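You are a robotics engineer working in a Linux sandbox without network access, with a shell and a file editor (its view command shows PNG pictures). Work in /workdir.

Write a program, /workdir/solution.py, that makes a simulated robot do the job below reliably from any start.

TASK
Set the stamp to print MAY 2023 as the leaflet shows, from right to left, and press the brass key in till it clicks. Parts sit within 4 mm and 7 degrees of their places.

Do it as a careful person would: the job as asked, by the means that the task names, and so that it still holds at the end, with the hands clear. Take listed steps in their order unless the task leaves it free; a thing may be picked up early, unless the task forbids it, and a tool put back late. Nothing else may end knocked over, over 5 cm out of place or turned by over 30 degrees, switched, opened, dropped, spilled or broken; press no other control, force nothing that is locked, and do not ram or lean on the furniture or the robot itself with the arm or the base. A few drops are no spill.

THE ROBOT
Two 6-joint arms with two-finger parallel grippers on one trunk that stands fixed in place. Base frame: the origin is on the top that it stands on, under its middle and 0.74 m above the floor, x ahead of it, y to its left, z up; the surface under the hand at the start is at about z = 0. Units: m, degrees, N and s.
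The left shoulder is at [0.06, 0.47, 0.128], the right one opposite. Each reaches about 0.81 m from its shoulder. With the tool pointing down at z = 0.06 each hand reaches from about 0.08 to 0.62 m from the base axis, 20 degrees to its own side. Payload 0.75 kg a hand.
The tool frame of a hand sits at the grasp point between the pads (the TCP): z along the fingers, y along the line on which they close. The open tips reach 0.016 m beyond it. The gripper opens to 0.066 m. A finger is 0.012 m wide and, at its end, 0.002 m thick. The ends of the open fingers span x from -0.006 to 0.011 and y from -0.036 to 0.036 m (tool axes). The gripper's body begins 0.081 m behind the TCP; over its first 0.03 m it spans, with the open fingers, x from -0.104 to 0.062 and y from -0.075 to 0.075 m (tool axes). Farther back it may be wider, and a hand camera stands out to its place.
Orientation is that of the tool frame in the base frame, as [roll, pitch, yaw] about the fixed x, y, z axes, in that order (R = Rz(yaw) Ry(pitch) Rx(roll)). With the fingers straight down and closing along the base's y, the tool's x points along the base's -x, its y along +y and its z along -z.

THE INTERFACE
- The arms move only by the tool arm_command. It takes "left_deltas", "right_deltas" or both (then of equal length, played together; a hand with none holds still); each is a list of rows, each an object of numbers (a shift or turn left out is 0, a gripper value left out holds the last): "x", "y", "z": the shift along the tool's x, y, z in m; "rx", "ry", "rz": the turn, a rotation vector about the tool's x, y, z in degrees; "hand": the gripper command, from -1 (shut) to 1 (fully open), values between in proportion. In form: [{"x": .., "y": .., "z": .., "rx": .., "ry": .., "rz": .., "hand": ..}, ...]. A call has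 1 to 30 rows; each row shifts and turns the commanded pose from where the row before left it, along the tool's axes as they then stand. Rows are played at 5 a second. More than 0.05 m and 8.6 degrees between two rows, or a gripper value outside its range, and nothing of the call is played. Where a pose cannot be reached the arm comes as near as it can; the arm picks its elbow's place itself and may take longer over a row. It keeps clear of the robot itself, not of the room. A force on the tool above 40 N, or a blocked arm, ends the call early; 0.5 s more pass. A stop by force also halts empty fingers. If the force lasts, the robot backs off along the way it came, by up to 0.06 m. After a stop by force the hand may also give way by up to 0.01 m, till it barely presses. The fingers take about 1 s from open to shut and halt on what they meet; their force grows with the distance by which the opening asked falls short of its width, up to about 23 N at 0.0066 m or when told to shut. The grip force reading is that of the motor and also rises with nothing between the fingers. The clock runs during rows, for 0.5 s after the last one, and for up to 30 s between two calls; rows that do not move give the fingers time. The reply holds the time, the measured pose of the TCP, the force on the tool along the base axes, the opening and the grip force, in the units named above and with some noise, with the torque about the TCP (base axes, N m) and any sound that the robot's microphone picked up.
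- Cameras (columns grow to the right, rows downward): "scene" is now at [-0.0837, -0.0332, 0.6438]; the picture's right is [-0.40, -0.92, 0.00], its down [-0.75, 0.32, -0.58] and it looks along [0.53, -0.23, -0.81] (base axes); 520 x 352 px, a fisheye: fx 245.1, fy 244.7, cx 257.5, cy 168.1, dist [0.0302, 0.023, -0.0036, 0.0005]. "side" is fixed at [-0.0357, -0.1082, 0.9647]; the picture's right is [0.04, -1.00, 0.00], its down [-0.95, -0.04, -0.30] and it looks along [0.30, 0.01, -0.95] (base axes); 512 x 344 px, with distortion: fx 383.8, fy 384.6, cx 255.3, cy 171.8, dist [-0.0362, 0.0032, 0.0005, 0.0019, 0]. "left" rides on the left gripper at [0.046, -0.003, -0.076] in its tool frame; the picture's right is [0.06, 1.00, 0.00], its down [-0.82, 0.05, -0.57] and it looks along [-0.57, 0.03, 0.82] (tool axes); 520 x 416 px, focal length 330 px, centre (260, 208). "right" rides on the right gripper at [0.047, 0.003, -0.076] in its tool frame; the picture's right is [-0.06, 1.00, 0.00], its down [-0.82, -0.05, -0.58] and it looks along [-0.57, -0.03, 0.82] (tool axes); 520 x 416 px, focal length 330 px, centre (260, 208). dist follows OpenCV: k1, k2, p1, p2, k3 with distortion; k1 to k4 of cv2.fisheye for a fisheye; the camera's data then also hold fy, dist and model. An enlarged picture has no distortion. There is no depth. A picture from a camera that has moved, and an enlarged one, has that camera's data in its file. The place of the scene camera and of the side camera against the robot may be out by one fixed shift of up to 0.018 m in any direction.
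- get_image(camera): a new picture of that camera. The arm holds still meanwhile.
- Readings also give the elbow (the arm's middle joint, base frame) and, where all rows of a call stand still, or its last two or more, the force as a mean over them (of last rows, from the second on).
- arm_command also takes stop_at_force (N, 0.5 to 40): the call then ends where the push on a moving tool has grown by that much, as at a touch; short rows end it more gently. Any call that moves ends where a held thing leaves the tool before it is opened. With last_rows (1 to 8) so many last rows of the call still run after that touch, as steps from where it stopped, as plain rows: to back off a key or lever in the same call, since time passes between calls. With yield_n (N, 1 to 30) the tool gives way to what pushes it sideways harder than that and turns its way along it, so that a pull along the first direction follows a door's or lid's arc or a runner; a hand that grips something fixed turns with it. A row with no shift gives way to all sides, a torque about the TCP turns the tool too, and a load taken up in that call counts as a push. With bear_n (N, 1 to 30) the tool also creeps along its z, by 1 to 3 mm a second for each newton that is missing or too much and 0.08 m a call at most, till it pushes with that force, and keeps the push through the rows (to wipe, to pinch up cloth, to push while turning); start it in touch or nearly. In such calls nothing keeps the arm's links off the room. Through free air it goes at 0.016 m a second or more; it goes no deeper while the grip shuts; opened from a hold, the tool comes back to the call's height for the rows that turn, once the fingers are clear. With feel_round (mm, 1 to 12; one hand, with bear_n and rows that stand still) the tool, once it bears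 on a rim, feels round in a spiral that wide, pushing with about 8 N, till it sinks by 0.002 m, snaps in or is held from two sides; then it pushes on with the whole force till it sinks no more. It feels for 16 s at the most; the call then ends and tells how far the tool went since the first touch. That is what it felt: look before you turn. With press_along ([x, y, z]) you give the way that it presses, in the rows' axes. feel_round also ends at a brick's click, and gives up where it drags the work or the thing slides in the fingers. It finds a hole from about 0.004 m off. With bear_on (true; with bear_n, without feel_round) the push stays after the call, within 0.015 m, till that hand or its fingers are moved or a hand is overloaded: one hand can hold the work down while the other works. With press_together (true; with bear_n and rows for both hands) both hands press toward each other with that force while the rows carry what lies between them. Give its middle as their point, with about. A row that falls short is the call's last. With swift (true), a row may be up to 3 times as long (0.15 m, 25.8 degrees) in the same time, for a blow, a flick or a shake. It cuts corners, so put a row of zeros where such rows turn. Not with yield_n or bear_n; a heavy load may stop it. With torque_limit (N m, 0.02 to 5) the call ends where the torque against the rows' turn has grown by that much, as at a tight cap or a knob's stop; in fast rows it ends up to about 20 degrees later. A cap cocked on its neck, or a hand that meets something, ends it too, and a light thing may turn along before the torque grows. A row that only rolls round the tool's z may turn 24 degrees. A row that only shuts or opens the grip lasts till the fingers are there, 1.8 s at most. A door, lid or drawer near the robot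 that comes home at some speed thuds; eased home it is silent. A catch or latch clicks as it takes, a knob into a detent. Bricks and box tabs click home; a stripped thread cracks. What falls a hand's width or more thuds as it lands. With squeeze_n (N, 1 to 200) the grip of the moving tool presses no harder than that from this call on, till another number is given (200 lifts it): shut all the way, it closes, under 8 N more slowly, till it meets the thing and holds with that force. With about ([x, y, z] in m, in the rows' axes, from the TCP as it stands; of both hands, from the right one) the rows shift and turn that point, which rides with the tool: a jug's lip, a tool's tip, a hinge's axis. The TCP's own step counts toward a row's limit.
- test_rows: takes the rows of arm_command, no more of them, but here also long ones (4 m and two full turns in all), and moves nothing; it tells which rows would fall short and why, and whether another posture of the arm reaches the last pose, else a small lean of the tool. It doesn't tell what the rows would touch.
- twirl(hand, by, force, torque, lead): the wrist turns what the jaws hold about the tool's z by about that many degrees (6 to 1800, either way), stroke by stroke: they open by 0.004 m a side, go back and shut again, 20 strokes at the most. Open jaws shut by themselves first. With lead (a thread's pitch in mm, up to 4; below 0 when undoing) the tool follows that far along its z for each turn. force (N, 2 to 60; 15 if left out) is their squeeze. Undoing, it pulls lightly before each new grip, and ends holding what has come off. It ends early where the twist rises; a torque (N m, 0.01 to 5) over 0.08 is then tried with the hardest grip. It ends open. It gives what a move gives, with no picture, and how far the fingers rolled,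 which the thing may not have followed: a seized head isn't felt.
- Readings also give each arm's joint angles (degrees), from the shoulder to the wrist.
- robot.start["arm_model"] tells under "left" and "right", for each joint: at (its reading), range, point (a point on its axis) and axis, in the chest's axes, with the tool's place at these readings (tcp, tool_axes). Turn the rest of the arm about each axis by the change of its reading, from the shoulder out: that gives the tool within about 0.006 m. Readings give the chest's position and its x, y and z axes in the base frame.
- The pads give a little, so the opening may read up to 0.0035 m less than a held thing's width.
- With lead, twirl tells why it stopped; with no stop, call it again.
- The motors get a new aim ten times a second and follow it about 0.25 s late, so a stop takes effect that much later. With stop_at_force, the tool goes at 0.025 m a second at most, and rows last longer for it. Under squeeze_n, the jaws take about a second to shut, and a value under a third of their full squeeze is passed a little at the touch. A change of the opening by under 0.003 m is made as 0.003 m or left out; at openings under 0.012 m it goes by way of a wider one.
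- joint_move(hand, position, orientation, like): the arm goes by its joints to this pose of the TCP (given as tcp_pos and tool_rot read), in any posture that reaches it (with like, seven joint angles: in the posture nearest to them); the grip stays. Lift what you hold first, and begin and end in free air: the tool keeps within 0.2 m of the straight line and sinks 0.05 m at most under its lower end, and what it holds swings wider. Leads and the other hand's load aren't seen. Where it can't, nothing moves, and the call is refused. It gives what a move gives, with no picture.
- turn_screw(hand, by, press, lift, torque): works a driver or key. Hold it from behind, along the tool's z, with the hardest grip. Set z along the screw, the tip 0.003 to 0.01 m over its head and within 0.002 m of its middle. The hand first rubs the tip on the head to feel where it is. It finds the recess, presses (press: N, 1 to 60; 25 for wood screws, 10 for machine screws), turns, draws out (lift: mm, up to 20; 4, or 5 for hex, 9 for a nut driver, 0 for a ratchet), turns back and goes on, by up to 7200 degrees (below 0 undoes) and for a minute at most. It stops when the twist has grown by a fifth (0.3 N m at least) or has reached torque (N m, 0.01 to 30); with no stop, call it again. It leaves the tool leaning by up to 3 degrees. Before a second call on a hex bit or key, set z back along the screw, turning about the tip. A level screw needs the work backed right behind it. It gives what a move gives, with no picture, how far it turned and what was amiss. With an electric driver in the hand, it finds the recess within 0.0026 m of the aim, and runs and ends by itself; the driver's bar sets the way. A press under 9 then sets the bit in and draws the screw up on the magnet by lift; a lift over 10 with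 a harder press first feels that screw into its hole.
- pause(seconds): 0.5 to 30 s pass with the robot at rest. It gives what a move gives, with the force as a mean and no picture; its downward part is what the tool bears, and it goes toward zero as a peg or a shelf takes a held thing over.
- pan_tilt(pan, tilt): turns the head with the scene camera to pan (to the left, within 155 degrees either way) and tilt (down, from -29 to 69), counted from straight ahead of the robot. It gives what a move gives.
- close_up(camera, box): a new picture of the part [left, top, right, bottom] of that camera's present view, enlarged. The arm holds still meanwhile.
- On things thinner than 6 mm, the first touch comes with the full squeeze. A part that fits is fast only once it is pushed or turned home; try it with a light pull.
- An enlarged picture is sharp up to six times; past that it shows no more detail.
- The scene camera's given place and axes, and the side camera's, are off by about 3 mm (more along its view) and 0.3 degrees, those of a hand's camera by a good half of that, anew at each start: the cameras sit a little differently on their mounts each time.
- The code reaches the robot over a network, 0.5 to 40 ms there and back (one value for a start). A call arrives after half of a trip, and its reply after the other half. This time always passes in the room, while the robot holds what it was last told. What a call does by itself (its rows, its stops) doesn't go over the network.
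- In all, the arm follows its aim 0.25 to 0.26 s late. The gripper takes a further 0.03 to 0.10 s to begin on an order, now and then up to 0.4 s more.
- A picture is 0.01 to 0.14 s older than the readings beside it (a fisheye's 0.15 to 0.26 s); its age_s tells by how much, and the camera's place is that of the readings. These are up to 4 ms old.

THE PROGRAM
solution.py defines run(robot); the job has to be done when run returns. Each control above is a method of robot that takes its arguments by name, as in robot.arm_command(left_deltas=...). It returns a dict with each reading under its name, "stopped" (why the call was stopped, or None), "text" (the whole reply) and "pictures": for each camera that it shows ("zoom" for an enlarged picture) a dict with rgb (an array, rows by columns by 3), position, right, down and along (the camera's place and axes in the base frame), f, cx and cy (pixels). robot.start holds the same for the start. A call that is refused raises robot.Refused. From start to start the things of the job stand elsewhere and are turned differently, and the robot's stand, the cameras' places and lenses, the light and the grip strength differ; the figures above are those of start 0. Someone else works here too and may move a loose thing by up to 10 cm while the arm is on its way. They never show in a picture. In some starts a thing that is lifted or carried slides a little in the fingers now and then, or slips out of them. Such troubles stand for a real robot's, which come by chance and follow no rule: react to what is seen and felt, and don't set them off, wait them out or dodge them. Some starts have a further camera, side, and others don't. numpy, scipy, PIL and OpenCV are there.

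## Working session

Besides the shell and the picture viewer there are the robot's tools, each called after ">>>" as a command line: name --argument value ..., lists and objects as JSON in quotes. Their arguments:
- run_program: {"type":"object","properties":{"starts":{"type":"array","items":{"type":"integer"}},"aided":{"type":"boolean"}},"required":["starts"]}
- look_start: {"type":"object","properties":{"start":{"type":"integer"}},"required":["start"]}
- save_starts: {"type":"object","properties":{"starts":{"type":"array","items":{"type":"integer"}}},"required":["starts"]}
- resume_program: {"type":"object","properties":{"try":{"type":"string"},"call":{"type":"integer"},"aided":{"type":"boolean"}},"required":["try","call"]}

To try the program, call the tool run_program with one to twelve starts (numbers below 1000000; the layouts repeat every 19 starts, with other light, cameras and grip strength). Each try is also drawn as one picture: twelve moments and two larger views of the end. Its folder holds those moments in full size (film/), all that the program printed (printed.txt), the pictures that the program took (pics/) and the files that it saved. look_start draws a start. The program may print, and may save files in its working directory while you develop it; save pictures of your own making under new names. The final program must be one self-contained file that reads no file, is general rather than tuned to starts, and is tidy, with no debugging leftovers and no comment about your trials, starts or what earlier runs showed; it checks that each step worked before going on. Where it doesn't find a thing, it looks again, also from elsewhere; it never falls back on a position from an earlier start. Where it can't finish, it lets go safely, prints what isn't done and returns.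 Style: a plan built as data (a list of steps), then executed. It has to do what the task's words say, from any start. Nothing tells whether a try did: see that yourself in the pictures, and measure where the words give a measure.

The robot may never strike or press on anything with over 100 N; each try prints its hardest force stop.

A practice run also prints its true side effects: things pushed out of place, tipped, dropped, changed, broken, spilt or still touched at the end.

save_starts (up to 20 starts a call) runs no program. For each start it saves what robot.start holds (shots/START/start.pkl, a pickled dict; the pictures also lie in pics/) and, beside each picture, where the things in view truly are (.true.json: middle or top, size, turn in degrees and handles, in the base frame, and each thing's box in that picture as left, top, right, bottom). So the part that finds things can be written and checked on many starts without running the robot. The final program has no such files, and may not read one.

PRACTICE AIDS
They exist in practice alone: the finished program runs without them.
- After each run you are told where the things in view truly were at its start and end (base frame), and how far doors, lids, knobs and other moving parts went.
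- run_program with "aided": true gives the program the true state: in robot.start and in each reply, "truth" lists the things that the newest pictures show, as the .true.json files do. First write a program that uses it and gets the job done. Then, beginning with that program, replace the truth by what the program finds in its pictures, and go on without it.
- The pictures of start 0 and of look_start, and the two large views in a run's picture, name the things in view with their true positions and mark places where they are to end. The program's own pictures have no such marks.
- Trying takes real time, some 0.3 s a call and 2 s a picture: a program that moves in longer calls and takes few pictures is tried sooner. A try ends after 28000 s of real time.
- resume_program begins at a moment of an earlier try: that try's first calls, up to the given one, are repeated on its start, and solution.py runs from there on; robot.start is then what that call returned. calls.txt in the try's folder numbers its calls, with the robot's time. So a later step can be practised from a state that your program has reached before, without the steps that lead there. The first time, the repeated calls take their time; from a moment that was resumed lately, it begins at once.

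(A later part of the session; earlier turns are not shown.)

View /tmp/m.png

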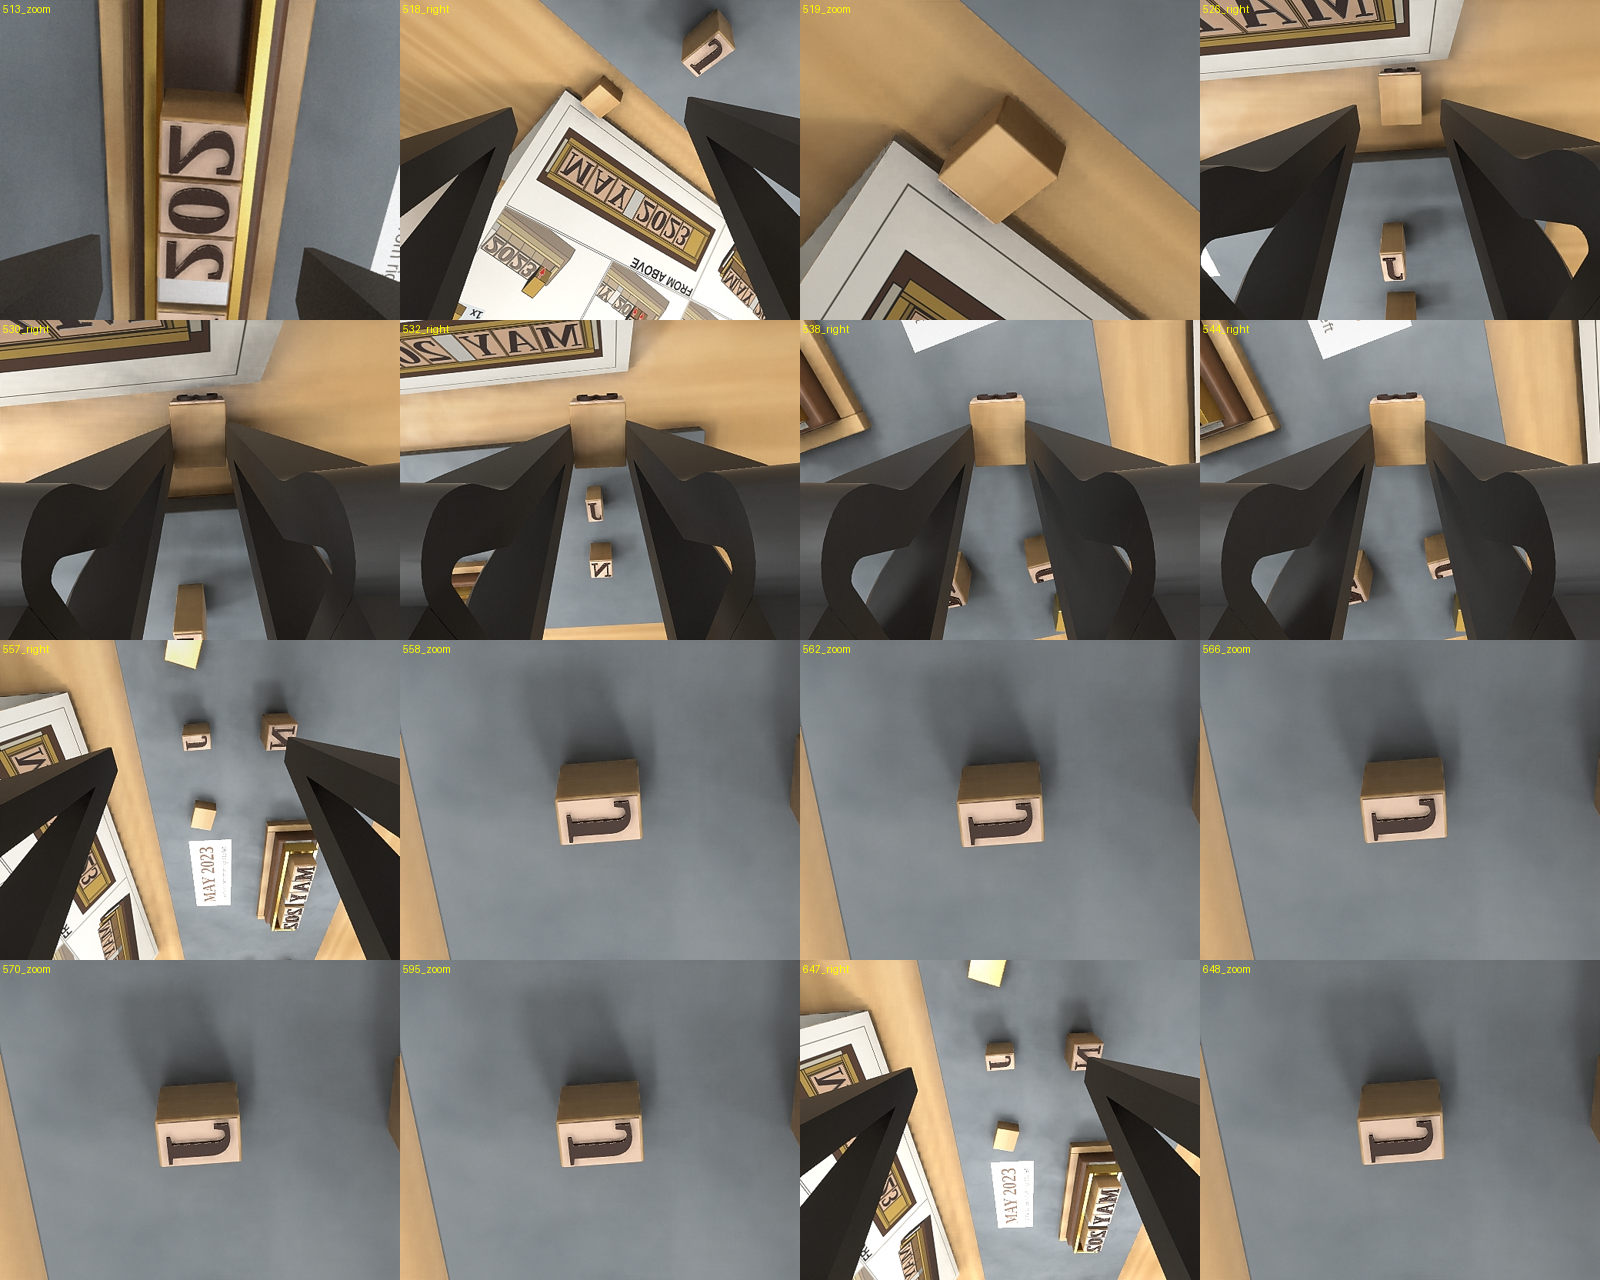

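```bash
cd /workdir/dev; cat lib.py; cat zz.py; cat p2_view.py; cat ../runs/042_start1023/pics/519_zoom.json
```

```text
import glob as _g,pickle,os,sys,time
from util import load,data,mont,bgr
for _f in sorted(_g.glob('/workdir/dev/p[0-9]_*.py')): exec(compile(open(_f).read(),_f,'exec'))
np.set_printoptions(precision=2,suppress=True,linewidth=170)
U6=np.array([1000]*3+[57.3]*3)
RUNS=['010_start14','010_start17','010_start2','013_start0','013_start7','013_start9']
def holder_of(d): return np.r_[np.array([t for t in d['truth'] if 'four' in t['name']][0]['centre'])[:2]-[0.03,0.235],0]
def tiles_of(d):
    V=[View(e['pic']) for e in d['D'] if e['tag']=='tile'];T=pose(holder_of(d))
    f=align(V,T,bench_model(),spread(15,1),[40,20,10,5,3,2]);f=align(V,f.T,bench_model(rails=True),spread(15,1),[2,2])
    for v in V: v.T=inverse(f.T)@v.T
    return V,f
def dots(im,P,col=(0,255,0),s=1,r=14):
    for p in np.reshape(P,(-1,2)):
        if abs(p).max()<5000: cv2.circle(im,tuple(np.round(((p+.5)*s-.5)*16).astype(int)),r,col,-1,cv2.LINE_AA,4)
    return im
def pic(v,s=1): return cv2.resize(v.rgb[:,:,::-1],None,fx=s,fy=s,interpolation=cv2.INTER_CUBIC).copy()
NAMES={'letter m':'M','letter a':'A','letter y':'Y','figure two':'2','figure zero':'0','figure three':'3','letter j':'J','letter n':'N','letter u':'U','figure four':'4','blank spacer':'spacer','locking key':'key'}
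def name_of(t):
    for k,v in NAMES.items():
        if t['name'].startswith(k): return v
def draw_box(im,v,T,size,col=(0,255,0),s=1,r=10): return dots(im,v.trace(T,*box_model(np.array(size))(v,T))[2],col,s,r)
def crop(v,point,boxes,n=200,mm=32):
    c=v.project(point);s=n/2/(mm*MM*v.f/v.depth(point));M=np.c_[np.eye(2)*s,n/2-c*s]
    im=cv2.warpAffine(v.rgb[:,:,::-1].copy(),M,(n,n),flags=cv2.INTER_CUBIC)
    for T,size,col in boxes: dots(im,v.trace(T,*box_model(np.array(size))(v,T))[2]*s+M[:,2],col,r=9)
    return im
def text(im,t,y=12): cv2.putText(im,t,(2,y),0,.42,(0,0,0),3);cv2.putText(im,t,(2,y),0,.42,(255,255,255),1);return im
# gather inspect zooms with truth
from sh import *
import re
def gather(names,runs=('027','028','029','03')):
  out=[]
  for d in [r for a in runs for r in sorted(glob.glob(f'/workdir/runs/{a}*'))]:
    if not os.path.exists(d+'/log.pkl'): continue
    L=runlog(os.path.basename(d));Z_={int(os.path.basename(f).split('_')[0]):f for f in glob.glob(d+'/pics/*zoom.png')}
    for l in open(d+'/dbg.txt'):
        m=re.search(r'#(\d+)\] inspect \w+ \w+ -> (\w+) (\S+) up \[(.*?)\] \[(.*?)\].* tilt (\d+) yaw (\S+)',l)
        if not m or m[2] not in names: continue
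        e=L.get(int(m[1])-1)
        if not e or 'file' not in e: continue
        n=int(os.path.basename(e['file']).split('_')[0])+1
        if n not in Z_: continue
        T,f,c,pt=e['zooms'][0]
        out.append(dict(run=os.path.basename(d),n=int(m[1]),name=m[2],file=Z_[n],T=T,e=e,place=np.array(m[5].split(),float)*MM,tilt=int(m[6]),yaw=float(m[7])))
  return out
def zview(g):
    v=View(load(g['file']),g['T']);hide_fingers(v,g['e']['tip'],g['e']['opening']);v.log-=g['e']['tint'];return v
if __name__=='__main__':
    G=gather(('key','spacer'));ims=[]
    for name in('key','spacer'):
        for t in(0,180):
            S=[g for g in G if g['name']==name and abs(g['tilt']-t)<10];print(name,t,len(S))
            ims+=[text(crop(zview(g),g['place'],[],260,19),f"{name} {t} {g['run'][-7:]}") for g in (S*6)[::max(1,len(S)//6)][:6]]
    grid_out(ims,6)


# ---------------------------------------------------------------- pictures and edge fitting

ANY, WARMER, BRIGHTER = 0, 1, 2     # what lies on an edge's inner side, if that is known
FAINT = 0.04        # the contrast of an edge that just shows
Edges = namedtuple("Edges", "points along kind")
Fit = namedtuple("Fit", "T information support")


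def edges_of(segments, step):
    """Samples segments (start, end, kind); the inner side is on the left, seen from outside."""
    points, along, kind = [], [], []
    for a, b, k in segments:
        n = max(2, round(np.linalg.norm(b - a) / step))
        points.append(a + ((np.arange(n) + 0.7) / (n + 0.4))[:, None] * (b - a))
        along.append(np.tile(unit(b - a), (n, 1)))
        kind.append(np.full(n, k))
    return Edges(np.vstack(points), np.vstack(along), np.concatenate(kind))


def only(edges, keep):
    return Edges(*(a[keep] for a in edges))


class View:
    """A picture without distortion, and the pose T of its camera."""

    def __init__(self, picture, T=None):
        self.rgb = np.asarray(picture["rgb"])
        self.f = picture["f"]
        self.centre = np.array([picture["cx"], picture["cy"]]) - 0.5
        self.size = np.array(self.rgb.shape[1::-1])
        self.T = camera_pose(picture) if T is None else T
        self.log = np.log(cv2.GaussianBlur(self.rgb.astype(np.float32), (0, 0), 0.9) + 25)
        self.blind = np.zeros(self.rgb.shape[:2], np.uint8)

    @property
    def eye(self):
        return self.T[:3, 3]

    def around(self, point, radius, step):
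        """The part of the picture round a point, at this many metres per pixel."""
        patch = copy.copy(self)
        zoom = self.depth(point) / self.f / step
        patch.size = np.full(2, 2 * round(radius / step) + 1)
        corner = self.project(point) * zoom - patch.size // 2
        patch.f, patch.centre = self.f * zoom, self.centre * zoom - corner

        def cut(image, **border):
            return cv2.warpAffine(image, np.c_[np.eye(2) * zoom, -corner], patch.size, **border)
        patch.log = cut(cv2.GaussianBlur(self.log, (0, 0), 0.5 / zoom), borderMode=cv2.BORDER_REPLICATE)
        patch.blind = cut(self.blind, borderValue=1)
        return patch

    def depth(self, points):
        return (np.asarray(points) - self.eye) @ self.T[:3, 2]

    def project(self, points):
        c = (np.asarray(points) - self.eye) @ self.T[:3, :3]
        return c[..., :2] / np.maximum(c[..., 2:], 1e-3) * self.f + self.centre

    def on_level(self, pixels, z):
        """Where the rays of these pixels meet the height z."""
        c = (np.asarray(pixels, float) - self.centre) / self.f
        rays = c @ self.T[:3, :2].T + self.T[:3, 2]
        return self.eye + rays * ((z - self.eye[2]) / np.minimum(rays[..., 2:], -1e-3))

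    def shows(self, pixels, border=3):
        inside = ((pixels >= border) & (pixels < self.size - 1 - border)).all(-1)
        at = np.clip(np.round(pixels), 0, self.size - 1).astype(int)
        return inside & (self.blind[at[..., 1], at[..., 0]] == 0)

    def sample(self, pixels, image=None):
        grid = np.asarray(pixels, np.float32)
        image = self.log if image is None else image
        flat = grid.reshape(-1, grid.shape[-2], 2)
        values = cv2.remap(image, flat, None, cv2.INTER_LINEAR, borderMode=cv2.BORDER_REPLICATE)
        return values.reshape(grid.shape[:-1] + image.shape[2:])

    def trace(self, T, edges, screens=()):
        """The edges of a thing at T that show: the edges, their places, pixels and inward normals."""
        points = carry(T, edges.points)
        pixels = self.project(points)
        keep = self.shows(pixels) & (self.depth(points) > 0.02)
        for box in screens:
            keep[keep] = ~box.hides(self.eye, points[keep])
        edges, points, pixels = only(edges, keep), points[keep], pixels[keep]
        d = unit(self.project(points + 1e-4 * edges.along @ T[:3, :3].T) - pixels)
        return edges, points, pixels, np.stack([d[:, 1], -d[:, 0]], 1)

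    def contrast(self, pixels, normals, kind, offsets):
        """Edge strength across each normal, at these offsets from its pixel."""
        at = pixels[:, None] + offsets[:, None] * normals[:, None]
        step = self.sample(at + normals[:, None]) - self.sample(at - normals[:, None])
        choices = [np.linalg.norm(step, axis=-1) / 1.7, step[..., 0] - step[..., 2], step.mean(-1)]
        return np.maximum(np.choose(kind[:, None], choices), 0)

    def nearest_edges(self, pixels, normals, kind, reach):
        """Offset and strength of the best edge along each normal; near ones are favoured."""
        step = max(0.5, reach / 20)
        offsets = np.arange(-reach - step, reach + 1.5 * step, step)
        g = self.contrast(pixels, normals, kind, offsets)
        a, b, c = g[:, :-2], g[:, 1:-1], g[:, 2:]
        merit = np.where((b >= a) & (b > c), np.sqrt(b), 0) * np.exp(-(offsets[1:-1] / reach) ** 2)
        at = np.arange(len(g)), merit.argmax(1)
        a, b, c = a[at], b[at], c[at]
        offset = offsets[1:-1][at[1]] + 0.5 * step * np.clip((a - c) / np.minimum(a - 2 * b + c, -1e-6), -1, 1)
        return offset, np.where(merit[at] > 0, b, 0)


def camera_pose(picture):
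    axes = np.array([picture["right"], picture["down"], picture["along"]]).T
    return pose(picture["position"], Rotation.from_matrix(axes).as_matrix())


def align(views, T, model, covariance, reaches, expected=None):
    """Moves a thing from the pose T until its edges lie on those in the pictures.

    model(view, T) gives its edges and what may hide them; covariance is that of its expected pose, as a twist.
    """
    expected, prior = T if expected is None else expected, inverse(covariance)
    information, support = np.zeros((6, 6)), 0.0
    for reach in reaches:
        rows, misses, weights = [], [], []
        for view in views:
            edges, points, pixels, normals = view.trace(T, *model(view, T))
            if len(points) == 0:
                continue
            offset, strength = view.nearest_edges(pixels, normals, edges.kind, reach)
            slant = ((pixels - view.centre) * normals).sum(1) / view.f
            g = np.c_[normals, -slant] @ view.T[:3, :3].T * (view.f / view.depth(points))[:, None]
            rows.append(np.c_[g, np.cross(points - T[:3, 3], g)])
            misses.append(offset)
            weights.append(np.clip(strength / FAINT - 0.5, 0, 1))
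        if not rows:
            break
        J, miss, weight = np.vstack(rows), np.concatenate(misses), np.concatenate(weights)
        scale, twist = max(0.6, reach / 4), np.zeros(6)
        for width in (3 * scale, 2 * scale, scale, scale, scale):
            w = weight / (1 + ((miss - J @ twist) / width) ** 2) ** 2 / (2 * scale) ** 2
            information = (J.T * w) @ J
            twist = np.linalg.solve(information + prior, (J.T * w) @ miss - prior @ twist_between(expected, T))
        support = np.mean(weight * (np.abs(miss - J @ twist) < 2 * scale))
        T = nudged(T, twist)
    return Fit(T, information, support)


def best_shift(view, T, model, reach):
    """The shift in the picture, up to reach pixels, at which a thing's edges match best."""
    edges, _, pixels, normals = view.trace(T, *model(view, T))
    if len(pixels) == 0:
        return np.zeros(2)
    offsets = np.arange(-1.5 * reach, 1.5 * reach + 1)
    g = np.minimum(view.contrast(pixels, normals, edges.kind, offsets), 0.2)
    g = cv2.GaussianBlur(g, (0, 1), max(1.0, reach / 15))
    steps = np.linspace(-reach, reach, 41)
    shifts = np.stack(np.meshgrid(steps, steps), -1).reshape(-1, 2)
    at = np.round(normals @ shifts.T - offsets[0]).astype(int)
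    score = np.take_along_axis(g, at, 1).sum(0) * (1 - 0.1 * (shifts ** 2).sum(1) / reach ** 2)
    return shifts[score.argmax()]
{"position": [0.2534, -0.2645, 0.1568], "right": [-0.5418, 0.8158, -0.2022], "down": [0.4471, 0.4835, 0.7525], "along": [0.7117, 0.3173, -0.6267], "f": 981.0, "cx": 255.5, "cy": 451.7, "age_s": 0.099}
```

```bash
cd /workdir/dev; cat p5_hand.py p6_arm.py; cat p7_plan.py
```

```text
# ---------------------------------------------------------------- the gripper
# The tip frame has the tool's axes and lies between the ends of the fingers.

TIP = pose([3.3 * MM, 0, 15.8 * MM])
FULL_OPENING, PAD = 66 * MM, 0.75 * MM
HOVER = 100 * MM        # height of the tip between one place and the next


def grip_for(opening):
    return float(np.clip(2 * opening / FULL_OPENING - 1, -1, 1))


def raised(tips):
    """The poses from which the hand comes straight down to these."""
    tips = tips.copy()
    tips[..., 2, 3] = np.maximum(tips[..., 2, 3], HOVER)
    return tips


def finger_section(back, opening, side):
    """The corners of a finger this far behind its end: inner and outer on the -x side, outer and inner on the +x side."""
    inner = opening / 2 + PAD
    outer = inner + 2.3 * MM + 0.34 * back
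    low, high = -5.15 * MM - 0.15 * back, 5.15 * MM + 0.235 * back
    return np.array([[low, inner, -back], [low, outer, -back], [high, outer, -back], [high, inner, -back]]) * [1, side, 1]


def finger_points(opening, backs):
    """Points along the edges of both fingers, these many mm behind their ends."""
    sections = [finger_section(back * MM, opening, side) for back in backs for side in (1, -1)]
    return np.vstack(sections + [section[1:3].mean(0) for section in sections])


# The lowest edges of the gripper's body, of its camera and of the wrist: x, z and half of the length along y, in mm.
BODY_EDGES = [(-36, -97, 75), (36, -97, 75), (-72, -97, 24), (-107, -97, 24), (-107, -135, 24),
              (60, -92, 14), (66, -125, 14)]
BODY = np.vstack([finger_points(34 * MM, (42, 58, 75)),
                  np.array([(x, y, z) for x, z, half in BODY_EDGES for y in np.linspace(-half, half, half // 12 + 1)]) * MM])
LOADED_HAND = np.vstack([BODY, finger_points(FULL_OPENING, (0, 30)), CORNERS * 12 * MM])


def finger_model(opening):
    segments = []
    for side in (1, -1):
        end, root = finger_section(0, opening, side), finger_section(25 * MM, opening, side)
        chain = [root[0], end[0], end[3], end[2], root[2]][::side]
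        segments += [(a, b, BRIGHTER) for a, b in zip(chain, chain[1:])]
    return lambda view, T: (edges_of(segments, 0.7 * MM), ())


def hide_fingers(view, tip, opening):
    """Marks the fingers as blind spots of a hand's picture."""
    for side in (1, -1):
        corners = np.vstack([finger_section(back, opening, side) for back in (0, 75 * MM)])
        cv2.fillConvexPoly(view.blind, cv2.convexHull(np.int32(view.project(carry(tip, corners)))), 1)
    view.blind = cv2.dilate(view.blind, np.ones((round(0.012 * view.f) | 1,) * 2))


def fit_held(view, tip, held, screens):
    """Where the picture shows a held part in the tip frame.

    One picture tells little of its distance, so it is taken to have slid up or down and turned on the pads, if at all.
    """
    screens = [box.moved(inverse(tip)) for box in screens if box.distance(tip[:3, 3]) < 30 * MM]
    view = copy.copy(view)
    view.T = inverse(tip) @ view.T
    up = tip[2, :3]

    def refit(rise, roll, doubt):
        doubt[:3, :3] += np.outer(up, up) * MM ** 2
        T = align([view], nudged(held.T, np.r_[rise * up, roll * Y]), box_model(held.size, screens), doubt, [6, 4, 2, 2]).T
        return scored(view, held.name, T, screens)

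    def merit(part):
        slide = twist_between(held.T, part.T)
        return part.score - 60 * np.linalg.norm(np.cross(slide[:3], up)) - 12 * abs(slide[:3] @ up) - 0.3 * abs(slide[4])
    stayed = refit(0, 0, spread([0.1, 0.3, 0.1], [0.5, 1, 0.5]))
    if stayed.score > held.score - 0.05:
        return stayed
    slides = itertools.product(np.arange(-6, 11, 2) * MM, np.arange(-16, 17, 8) * DEG)
    slid = max((refit(*slide, spread(0.3, [0.5, 4, 0.5])) for slide in slides), key=merit)
    return slid if merit(slid) > merit(stayed) + 0.1 else stayed


# ---------------------------------------------------------------- the arms

JOINT_LOW = np.array([-76.3, -60, 20, -110, 12, -173]) * DEG
JOINT_HIGH = np.array([76.3, 80, 160, 110, 123, 173]) * DEG
JOINT_EASE = np.array([2.5, 10, 25, 30, 25, 10]) * DEG
ELBOW_ROOM = 0.118      # how far the upper arm may swing out sideways, beyond the robot's own width
COLUMN = ((0.094, 0.048, 0.029), (0.03, 0.095, 0.04))      # radius, height and berth of the arm's foot and waist
SAG = np.array([0, 1.15, 0.25, 0, 0, 0]) * DEG      # how far the joints hang below their command
PLAY = np.array([0.18, 1.9, 0.8, 0.12, 0.4, 0.12]) * DEG       # how far a command turns back before a joint follows
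STIFFNESS = np.array([43, 200, 200, 10, 37, 10])      # N m a radian
# What the readings may be out by: the six joints, the shoulder's pose and the camera's pose on the hand.
FIRST_DOUBT = np.diag(np.r_[[2.5 * DEG] * 6, 12 * MM, 12 * MM, 3 * MM, [0.5 * DEG] * 3, [2 * MM] * 3, [0.25 * DEG] * 3] ** 2)
WOBBLE = spread(0.4, 0.1)
Sighting = namedtuple("Sighting", "joints camera weight")


class Setback(Exception):
    """Something went wrong that a fresh look and another attempt may mend."""


class Arm:
    """One arm in the bench frame. Each picture of its camera refines the model of its readings' errors."""

    def __init__(self, robot, side):
        self.robot, self.side = robot, side
        model = robot.start["arm_model"][side]
        points = np.vstack([np.array(model["point"])[1::2], model["tcp"]])
        self.shoulder = pose(points[0] + robot.start["chest position"])
        self.links = np.linalg.norm(np.diff(points, axis=0), axis=1)
        self.note(robot.start)
        self.aim, self.lead = self.joints, np.zeros(6)      # the command is their sum; the lead takes up the play
        self.mounts = [inverse(self.shoulder @ self.chain(self.joints)) @ camera_pose(robot.start["pictures"][side])]
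        self.fingers, self.fingers_seen = inverse(self.mounts[0]) @ TIP, 0.0
        self.base, self.fix = np.eye(4), np.eye(4)
        self.give = 1.1 * MM        # by how much the opening reads less than the width of what is held
        self.errors, self.doubt, self.sightings, self.tint = np.zeros(18), FIRST_DOUBT, [], None

    # Kinematics

    def chain(self, joints):
        """The tool's pose from the shoulder."""
        q = np.moveaxis(joints, -1, 0)
        upper, fore, hand = (pose(length * Z) for length in self.links)
        wrist = spin(2, q[3]) @ spin(1, q[4]) @ spin(2, q[5])
        return spin(2, q[0]) @ spin(1, q[1]) @ upper @ spin(1, q[2]) @ fore @ wrist @ hand

    def solve(self, T):
        """The joints, elbow up, that give the tool this pose from the shoulder."""
        upper, fore, hand = self.links
        x, y, z = np.moveaxis(T[..., :3, 3] - hand * T[..., :3, 2], -1, 0)
        elbow = np.arccos(np.clip((x * x + y * y + z * z - upper ** 2 - fore ** 2) / (2 * upper * fore), -1, 1))
        waist = np.arctan2(y, x)
        lift = np.arctan2(np.hypot(x, y), z) - np.arctan2(fore * np.sin(elbow), upper + fore * np.cos(elbow))
        W = spin(1, -lift - elbow) @ spin(2, -waist) @ T
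        return np.stack([waist, lift, elbow, np.arctan2(W[..., 1, 2], W[..., 0, 2]),
                         np.arccos(np.clip(W[..., 2, 2], -1, 1)), np.arctan2(W[..., 2, 1], -W[..., 2, 0])], -1)

    @property
    def mount(self):
        first = self.mounts[0]
        return nudged(first, np.mean([twist_between(first, mount) for mount in self.mounts], 0))

    def ends(self, errors):
        """The true poses of the shoulder on the bench and of the camera on the hand."""
        return nudged(self.base @ self.shoulder, errors[6:12]), nudged(TIP @ inverse(self.fingers), errors[12:])

    def camera_at(self, joints, errors):
        root, mount = self.ends(errors)
        return root @ self.chain(joints + errors[:6]) @ mount

    def tip_at(self, joints):
        return self.fix @ self.camera_at(joints, self.errors) @ self.fingers

    def joints_for(self, tips):
        root, mount = self.ends(self.errors)
        return self.solve(inverse(self.fix @ root) @ tips @ inverse(mount @ self.fingers)) - self.errors[:6]

    def strain(self, tips):
        """The cost of these poses for nearing the joints' limits, the arm's own column or a wall beside it."""
        joints = self.joints_for(tips)
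        room = np.minimum(joints - JOINT_LOW, JOINT_HIGH - joints) / JOINT_EASE
        cost = 0.5 * penalty(room, 0, 1).sum(-1)
        waist, lift = np.moveaxis((joints + self.errors[:6])[..., :2], -1, 0)
        swing = self.links[0] * np.sin(lift - 11 * DEG) * np.sin(waist) * np.sign(self.shoulder[1, 3])
        cost += penalty(ELBOW_ROOM - swing, 0, 30 * MM)
        folded = joints[..., 2] > 100 * DEG
        points = carry(self.chain(joints[folded] - SAG) @ TIP, np.vstack([BODY, finger_points(36 * MM, (0, 20))]))
        radius, z = np.hypot(points[..., 0], points[..., 1]), points[..., 2] + self.shoulder[2, 3]
        gaps = [np.hypot(np.maximum(radius - wide, 0), np.maximum(z - high, 0)) - berth for wide, high, berth in COLUMN]
        cost[folded] += 2 * penalty(np.min(gaps, (0, -1)), -6 * MM, 20 * MM)
        return cost

    @property
    def tip(self):
        return self.tip_at(self.joints)

    # Calibration

    def bench_seen(self, joints, cameras):
        """Where the model puts the bench for each true camera pose, as twists, and their slopes by the errors."""
        twists = []
        for errors in self.errors + np.vstack([np.zeros(18), 1e-5 * np.eye(18)]):
            T = self.camera_at(joints, errors) @ inverse(cameras)
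            twists.append(np.c_[T[:, :3, 3], turn_vector(T[:, :3, :3])])
        return twists[0], np.stack(twists[1:] - twists[0], -1) / 1e-5

    def calibrate(self):
        joints, cameras, weights = map(np.array, zip(*self.sightings))
        prior = inverse(FIRST_DOUBT)
        for round_ in range(5):
            twists, slopes = self.bench_seen(joints, cameras)
            misfit = twists[:, None] @ weights @ twists[..., None] * bool(round_)
            pull = np.swapaxes(slopes, 1, 2) @ weights / (1 + misfit / 20)
            self.doubt = inverse(prior + (pull @ slopes).sum(0))
            self.errors = self.errors - self.doubt @ (prior @ self.errors + (pull @ twists[..., None]).sum(0)[:, 0])

    def see(self, screens=(), held=None):
        """A picture from the hand, placed by the edges of the bench. A held part is given in the tip frame."""
        picture = self.robot.get_image(camera=self.side)["pictures"][self.side]
        self.mounts.append(inverse(self.shoulder @ self.chain(self.joints)) @ camera_pose(picture))
        joints = self.solve(inverse(self.shoulder) @ camera_pose(picture) @ inverse(self.mount))
        if self.fingers_seen < 0.96 and self.opening > FULL_OPENING - MM:
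            self.find_fingers(picture)
        view = View(picture, self.camera_at(joints, self.errors))
        hide_fingers(view, view.T @ self.fingers, self.opening)
        if held:
            cover(view.blind, view, Box(view.T @ self.fingers @ held.T, held.size + 6 * MM))
        slopes = self.bench_seen(joints[None], view.T[None])[1][0]
        wobble = lever(-view.eye) @ WOBBLE @ lever(-view.eye).T
        fit = locate_bench(view, slopes @ self.doubt @ slopes.T + wobble, screens)
        view.T = inverse(fit.T) @ view.T
        if fit.support > (0.4 if len(self.sightings) > 3 else 0.6):
            self.sightings.append(Sighting(joints, view.T, fit.information @ inverse(np.eye(6) + wobble @ fit.information)))
            self.calibrate()
            self.fix = view.T @ inverse(self.camera_at(joints, self.errors))
        self.joints = joints
        if self.tint is None:
            self.tint = slate_tint(view)
        return self.finish(picture)

    def finish(self, picture):
        view = View(picture, self.tip @ inverse(self.fingers))
        hide_fingers(view, self.tip, self.opening)
        if self.tint is not None:
            view.log -= self.tint
        return view

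    def zoom(self, view, point, radius):
        """An enlargement of the picture just taken, round a point."""
        half = radius * view.f / view.depth(point)
        middle = np.clip(view.project(point), half, view.size - half)
        box = [int(edge) for edge in np.r_[middle - half, middle + half]]
        return self.finish(self.robot.close_up(camera=self.side, box=box)["pictures"]["zoom"])

    def find_fingers(self, picture):
        """Measures where the open fingers end, as seen from the camera."""
        view, model, fits = View(picture, inverse(self.fingers)), finger_model(self.opening), []
        for farther in np.arange(-10, 11, 2.5) * MM:
            T = pose(farther * unit(-view.eye))
            shift = view.T[:3, :2] @ best_shift(view, T, model, 20) * view.depth(T[:3, 3]) / view.f
            fits.append(align([view], shifted(T, shift), model, spread(2.5, 0.1), [4, 3, 2, 2]))
        fit = max(fits, key=lambda fit: fit.support)
        if fit.support > max(self.fingers_seen, 0.85):
            self.fingers, self.fingers_seen = self.fingers @ fit.T, fit.support

    # Motion

    def note(self, reply):
        turned = Rotation.from_euler("xyz", reply[self.side + "_tool_rot"], degrees=True).as_matrix()
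        self.joints = self.solve(inverse(self.shoulder) @ pose(reply[self.side + "_tcp_pos"], turned))
        self.opening = reply[self.side + "_opening"]
        self.force = np.array(reply[self.side + "_contact_force"])
        self.reply = reply

    def rows(self, path):
        """The rows that take the command through these joint angles."""
        poses = self.chain(np.vstack([self.aim + self.lead, path]))
        steps = inverse(poses[:-1]) @ poses[1:]
        values = np.c_[steps[:, :3, 3], turn_vector(steps[:, :3, :3]) / DEG]
        return [dict(zip(("x", "y", "z", "rx", "ry", "rz"), row)) for row in values.tolist()]

    def command(self, rows, **options):
        self.note(self.robot.arm_command(**{self.side + "_deltas": rows}, **options))
        return self.reply["stopped"]

    def paced(self, path, stride):
        """A path of joint angles from the present command, cut into even rows that start and end gently."""
        path = np.vstack([self.aim + self.lead, path])
        steps = np.array([list(row.values()) for row in self.rows(path[1:])])
        effort = np.maximum(np.linalg.norm(steps[:, :3], axis=1) / stride, np.linalg.norm(steps[:, 3:], axis=1) / 7.5)
        way = np.r_[0, np.cumsum(effort + 1e-9)]
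        count = np.arange(int(way[-1] + 2.9) if way[-1] > 0.3 else 1)
        marks = np.cumsum(np.minimum(np.minimum(0.5 + 0.4 * count, 0.25 + 0.4 * count[::-1]), 1))
        return np.stack([np.interp(marks / marks[-1] * way[-1], way, angles) for angles in path.T], 1)

    def follow(self, path, stride):
        """Takes the aim through these joint angles; the command of each joint leads it by half of the play."""
        leads = [self.lead]
        for step in np.diff(np.vstack([self.aim, path]), axis=0):
            leads.append(np.clip(leads[-1] + 20 * step, -PLAY / 2, PLAY / 2))
        commands = self.paced(np.add(path, leads[1:]), stride)
< truncated lines 288-309 >
...> 1 * DEG] * 3]
            if attempt == tries or not off.any():
                break
            self.shift(miss * np.where(off, 0.85, [0.5, 0.5, 0, 0.5, 0.5, 0.5]))
        if np.any(np.abs(miss) > np.r_[np.ones(2) * across + 2 * MM, above + 4 * MM, [3 * DEG] * 3]):
            raise Setback(f"the {self.side} hand does not get to its place")

    def lower(self, goal):
        """Comes down toward a pose in short steps, till the tip is there or held up. Gives the height that is left."""
        lag = 0.0
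        while lag < 6 * MM and twist_between(self.tip, goal)[2] < -1.2 * MM:
            miss, height = twist_between(self.tip, goal), self.tip[2, 3]
            miss[2] = np.clip(miss[2], -4.5 * MM, -3 * MM)
            self.shift(miss * [0.5, 0.5, 1, 0.5, 0.5, 0.5], 5 * MM)
            lag = max(lag - miss[2] - 1.5 * (height - self.tip[2, 3]), 0)
        return self.tip[2, 3] - goal[2, 3]

    def creep(self, *stations):
        """Takes the tip through places, given from where it is, in short steps that each make up for the last miss."""
        start, way = self.tip, np.array([np.zeros(3), *stations])
        for a, b in zip(way, way[1:]):
            for place in np.linspace(a, b, int(np.linalg.norm(b - a) / (4.5 * MM)) + 2)[1:]:
                self.shift(twist_between(self.tip, shifted(start, place)), 5 * MM)

    def bear(self, force, goal):
        """Adds to the tip's downward push by flexing each joint as that force would, and steers it back over a goal."""
        slopes = (self.tip_at(self.joints + 1e-5 * np.eye(6))[:, 2, 3] - self.tip[2, 3]) / 1e-5
        back = self.joints_for(nudged(self.tip, twist_between(self.tip, goal) * [1, 1, 0, 1, 1, 1])) - self.joints
        self.follow([self.aim + back - slopes * force / STIFFNESS], 6 * MM)

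    def route(self, start, goal, terrain):
        """Commands for the joints from those at start to a pose, arching over what stands between."""
        tips = self.tip_at(np.linspace(start, self.joints_for(goal), 41))
        arch = np.sin(np.linspace(0, np.pi, 41)) ** 0.5
        lack = np.maximum((10 + 20 * arch) * MM - terrain.headroom(tips, LOADED_HAND), 0)
        lack = sliding_window_view(np.pad(lack, 4), 9).max(1)
        tips[:, 2, 3] += np.convolve(np.pad(lack, 2, "edge"), np.ones(5) / 5, "valid")
        return self.joints_for(np.concatenate([tips, goal[None]])) - SAG

    def travel(self, goal, terrain):
        self.follow(self.route(self.aim + SAG, goal, terrain), 40 * MM)

    def can_visit(self, goal, terrain, opening):
        """Asks the robot whether it can go over a pose and down to it."""
        path = np.vstack([self.route(self.aim + SAG, raised(goal), terrain)[::3], self.joints_for(goal) - SAG])
        rows = [dict(row, hand=grip_for(opening)) for row in self.rows(path)]
        return "every row is in reach" in self.robot.test_rows(**{self.side + "_deltas": rows})

    def open_to(self, opening):
        """Opens or shuts the fingers."""
        self.command([{"hand": grip_for(opening)}])

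    def go_by_joints(self, joints):
        T = self.shoulder @ self.chain(joints)
        angles = Rotation.from_matrix(T[:3, :3]).as_euler("xyz", degrees=True)
        self.note(self.robot.joint_move(hand=self.side, position=T[:3, 3].tolist(), orientation=angles.tolist(),
                                        like=list(self.reply[self.side + "_joint angles"])))
        self.aim, self.lead = joints, np.zeros(6)

    def back_off(self):
        """Lifts the hand after a call that did not run as commanded, and commands it afresh from there."""
        up = self.tip[2, :3] * np.clip(HOVER + 15 * MM - self.tip[2, 3], 10 * MM, 0.12) / 4
        self.command([dict(zip("xyz", up.tolist()))] * 4)
        self.go_by_joints(self.joints - SAG)

    @property
    def rest(self):
        """The joints at which the arm is out of the way."""
        aside = pose([0.28, np.copysign(0.44, self.shoulder[1, 3]), 0.27]) @ spin(1, np.pi)
        return self.solve(inverse(self.shoulder) @ aside)


# ---------------------------------------------------------------- choosing grips and places to regrip
# A grip is the pose of the hand's tip in the part's frame: one of the directions, shifted by one of the offsets.

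LEANS, YAWS = np.arange(-55, 56, 5) * DEG, np.arange(0, 360, 15) * DEG
HAND_POSES = spin(2, YAWS)[:, None] @ spin(1, np.pi + LEANS)
DIRECTIONS = np.concatenate([pose(axes=next(R for R in SQUARE_TURNS if R[:, 1] @ axis > 0.5))
                             @ spin(1, np.arange(0, 360, 5) * DEG) for axis in AXES])
OFFSETS = np.array([pose([x * MM, 0, z * MM]) for x in range(-7, 8) for z in np.arange(-7.5, 7, 1.5)])
RESTS = np.array([spin(2, YAWS) @ pose(axes=next(R for R in SQUARE_TURNS if R[2] @ axis > 0.5)) for axis in AXES])
SKEWS = np.array([-25, -17, -9, 9, 17, 25]) * DEG       # turns that shutting fingers can give to a part at rest
TILTS = np.array([0, 2, 4]) * DEG       # how far a part may lean away from the robot in the channel, which adds reach
ROW_TOP = FLOOR + BLOCK_HEIGHT + RELIEF
FINGER_OUTLINE = np.vstack([finger_section(back * MM, 0, 1)[[0, 3]] for back in range(0, 36, 2)])
TRANSFER = 2.5      # the cost of picking a part up once more
Choice = namedtuple("Choice", "cost arm grip opening")


def face_up(T):
    """Which of the axes of a part at rest points up."""
    return int(np.argmax(AXES @ T[2, :3]))


def on_holder(part):
    return CRADLE.height_over(part.place[None] * [1, 1, 0])[0] > 0


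def hand_costs(arm, tips, terrain):
    """The cost of coming down to these poses, for all but the ends of the fingers."""
    lean = np.arccos(np.clip(-tips[..., 2, 2], -1, 1))
    cost = 0.4 * (lean / (45 * DEG)) ** 2 + np.maximum(arm.strain(tips), arm.strain(raised(tips)))
    return cost + penalty(terrain.headroom(tips, BODY), 4 * MM, 16 * MM)


def hold_costs(size, grips):
    """The cost of grips for how little of the pads lies on the part, and how far from its middle."""
    backs, widths = np.meshgrid(np.arange(1, 26, 2) * MM, np.arange(-8, 11, 1.5) * MM)
    on_pad = (widths > -5.15 * MM - 0.15 * backs) & (widths < 5.15 * MM + 0.235 * backs)
    pad = np.stack([widths, 0 * backs, -backs], -1)[on_pad]
    touch = (np.abs(carry(np.float32(grips), np.float32(pad))) < size / 2).all(-1)
    middle = carry(grips, (touch @ pad / np.maximum(touch.sum(-1, keepdims=True), 1))[..., None, :])[..., 0, :]
    return 1.5 * penalty(3.0 * touch.sum(-1), 25, 170) + 0.3 * (np.linalg.norm(middle, axis=-1) / (8 * MM)) ** 2


def floor_room(size, up, grips):
    """How far the fingers' ends stay above the surface on which the part rests with this axis up."""
    return (carry(grips, FINGER_OUTLINE[:2]) @ up).min(-1) + np.abs(up) @ size / 2


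def slot_room(tips, slot):
    """How far the fingers stay above the rails, and from the part on the right."""
    points = carry(tips, FINGER_OUTLINE)
    beside = np.maximum(points[..., 1] - slot.place[1] + slot.size[1] / 2, points[..., 2] - ROW_TOP - 2 * MM)
    return points[..., 2].min(-1) - 14 * MM * np.abs(tips[..., 2, 1]) - RAIL_TOP, beside.min(-1)


def usable(R):
    """Whether the fingers close level and point down steeply enough."""
    return (np.abs(R[..., 2, 1]) < 0.15) & (R[..., 2, 2] < -np.cos(LEANS[-1] + 2 * DEG))


def free_places(obstacles):
    """Places on the slate with room to set a part down, spread out."""
    places = grid(np.arange(-60, 125, 10) * MM, np.arange(-250, 255, 10) * MM, SLATE_TOP).reshape(-1, 3)
    room = np.minimum(np.min([box.distance(places + 5 * MM * Z) for box in obstacles], 0), 60 * MM)
    merit = np.where(room > 34 * MM, room - 0.1 * np.abs(places[:, 1]), -np.inf)
    chosen = []
    while len(chosen) < 18 and merit.max() > -np.inf:
        chosen.append(places[merit.argmax()])
        merit[np.linalg.norm(places - chosen[-1], axis=1) < 55 * MM] = -np.inf
    return np.array(chosen)


class Planner:
    """The cheapest way to get one part into its slot, by way of the slate where it has to be turned or handed over.

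    A part goes into the slot only from standing upright, where its character can be read.
    """

    def __init__(self, arms, slot, terrain, obstacles, taken):
        self.arms, self.slot, self.terrain, self.obstacles = arms, slot, terrain, obstacles
        size = slot.size
        flips = HALF_TURNS[:4 if slot.reversible else 2 if slot.name in ("0", *PLAIN) else 1]
        foot = pose(slot.place - size / 2 * Z)
        self.slots = np.array([foot @ spin(1, tilt) @ pose(size / 2 * Z, R) for tilt in TILTS for R in flips])
        self.upright = (np.abs(AXES[:, 2]) if slot.reversible else AXES[:, 2]) > 0.5
        self.grips = DIRECTIONS[:, None] @ OFFSETS
        self.hold = hold_costs(size, self.grips)
        self.floor = np.array([penalty(floor_room(size, up, self.grips), 1.5 * MM, 4.5 * MM) for up in AXES])
        self.insert = np.full((len(arms),) + self.hold.shape, np.inf)
        apt = (self.hold < np.inf) & usable(self.slots[:, None] @ DIRECTIONS).any(0)[:, None]
        self.insert[:, apt] = [self.insert_costs(arm, self.grips[apt], 1).min(0) for arm in arms]
        places = free_places(obstacles + taken)
        self.rests = np.array([[shifted(rest, place + np.abs(up) @ size / 2 * Z) for up, rest in zip(AXES, RESTS)]
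                               for place in places])
        R = (RESTS[:, :, None] @ DIRECTIONS)[..., :3, :3]
        yaw = np.round(np.arctan2(-R[..., 0, 1], R[..., 1, 1]) / YAWS[1]).astype(int) % len(YAWS)
        lean = np.abs(np.arctan2(R[..., 2, :1], -R[..., 2, 2:]) - LEANS).argmin(-1)
        tips = np.array([shifted(HAND_POSES, place + 6 * MM * Z) for place in places])
        reach = np.array([np.where(usable(R), hand_costs(arm, tips, terrain)[:, yaw, lean], np.inf) for arm in arms])
        reach[:, LABEL.distance(places) < 15 * MM] += 0.7 * (slot.name in PLAIN)        # bare metal shows badly on white
        self.values = np.full(self.rests.shape[:3], np.inf)       # by place, face up and yaw
        for _ in range(4):
            stage = (reach + self.values[..., None]).min((1, 3))
            self.stage = (stage[..., None] + self.floor).min(1) + TRANSFER
            take = np.stack([self.grip_costs(face).min(-1) for face in range(6)], 1)
            self.values = (reach + take[:, None, :, None]).min((0, -1))

    def insert_costs(self, arm, grips, margin):
        """By pose of the slot and grip, the cost of setting the part; margin 1 leaves room for a grip that is a bit off."""
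        def by_grip(tips):
            over, beside = slot_room(tips, self.slot)
            costs = penalty(over, (0.3 + 1.2 * margin) * MM, 4.5 * MM) + 1.5 * penalty(beside, (margin - 0.3) * MM, 3 * MM)
            good = (costs < np.inf) & usable(tips) & (np.abs(tips[..., 0, 1]) > 0.5)
            costs[good] += 2 * hand_costs(arm, shifted(tips[good], 2 * MM * margin * Y), self.terrain)
            return np.where(good, costs, np.inf)
        return np.array([by_grip(slot @ grips) + 25 * abs(slot[2, 0]) for slot in self.slots])

    def grip_costs(self, face):
        """By arm, direction and offset, the cost from gripping a part that rests with this face up to the end."""
        return self.hold + self.floor[face] + (np.minimum(self.stage, self.insert) if self.upright[face] else self.stage)

    def choices(self, part):
        """Ways to pick the part up, the best first. After them come skewed grips, which only turn it into reach."""
        yield from self.skewed_choices(part, 0)
        if not on_holder(part):
            yield from heapq.merge(*(self.skewed_choices(part, skew) for skew in SKEWS), key=lambda choice: choice.cost)

    def skewed_choices(self, part, skew):
        """Grips that would suit the part once it is turned by skew, the best first, one for each arm and direction."""
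        T = nudged(part.T, np.r_[0, 0, 0, skew * Z])
        tips = T @ DIRECTIONS
        ways = np.flatnonzero(usable(tips))
        near = [box for box in self.obstacles + [SLATE] if box.distance(part.place) < 50 * MM
                and box.corners()[:, 2].max() > level_of(part.place) + MM]
        wedging = 20 * on_holder(part) * (1 + tips[:, 2, 2:3])
        found = []
        for arm, costs in zip(self.arms, self.grip_costs(face_up(part.T)) + wedging + 2 * abs(skew)):
            for way, reach in zip(ways, hand_costs(arm, shifted(tips[ways], -2 * MM * Z), self.terrain)):
                found.append((reach + costs[way].min(), arm, way, costs[way]))
        ready = []
        for bound, arm, way, costs in sorted(found, key=lambda f: f[0]) + [(np.inf,) * 4]:
            ready.sort(key=lambda choice: choice.cost)
            while ready and ready[0].cost < bound:
                yield ready.pop(0)
            if bound == np.inf:
                return
            tips = T @ self.grips[way, costs < np.inf]
            costs = costs[costs < np.inf] + hand_costs(arm, tips, self.terrain)
            width = (np.abs(DIRECTIONS[way, :3, 1]) @ part.size + 20 * MM * np.sin(abs(skew))) / np.cos(skew)
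            options = []
            for gap, extra in ((6 * MM, 0), (2.5 * MM, 0.4)):
                fingers = np.vstack([finger_points(width + 2 * g, (0, 3, 6, 10, 14, 19, 24, 30, 36)) for g in (0, gap)])
                room = np.min([box.distance(carry(tips, fingers)).min(-1) for box in near] + [np.ones(len(tips))], 0)
                total = costs + extra + 2 * penalty(room, 1 * MM, 6 * MM)
                options.append(Choice(total.min(), arm, inverse(part.T) @ tips[total.argmin()], width + 2 * gap))
            ready.append(min(options, key=lambda choice: choice.cost))

    def targets(self, arm, grip, may_insert):
        """Poses to which a part in this grip can go, the best first, and whether each is the slot."""
        rests = self.rests.reshape(-1, 4, 4)
        floor = np.array([penalty(floor_room(self.slot.size, up, grip), 0, 4.5 * MM) for up in AXES])
        stage = (self.values + floor[:, None]).ravel() + TRANSFER + np.linalg.norm(rests[:, :2, 3], axis=1)
        stage += np.where(usable(rests @ grip), hand_costs(arm, rests @ grip, self.terrain), np.inf)
        insert = np.where(may_insert, 0.2 * self.insert_costs(arm, grip[None], 0)[:, 0], np.inf)
        poses, costs = np.concatenate([self.slots, rests]), np.r_[insert, stage]
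        return [(poses[i], i < len(self.slots)) for i in np.argsort(costs) if costs[i] < np.inf]


VIEW_POSES = (spin(2, YAWS)[:, None, None] @ spin(1, np.pi + np.array([-30, -15, 0, 15, 30]) * DEG)[:, None]
              @ spin(0, np.array([-30, -15, 0, 15, 30]) * DEG)).reshape(-1, 4, 4)


def viewpoints(arm, point, distance, terrain, wish):
    """Poses of the tip from which the camera sees a point between the open fingers, the best first."""
    tips = shifted(VIEW_POSES, point) @ pose([0.3 * distance, 0, -distance])
    costs = hand_costs(arm, tips, terrain) + penalty(terrain.headroom(tips, LOADED_HAND), 15 * MM, 30 * MM) + wish(tips)
    return [tips[i] for i in np.argsort(costs) if costs[i] < np.inf]
```

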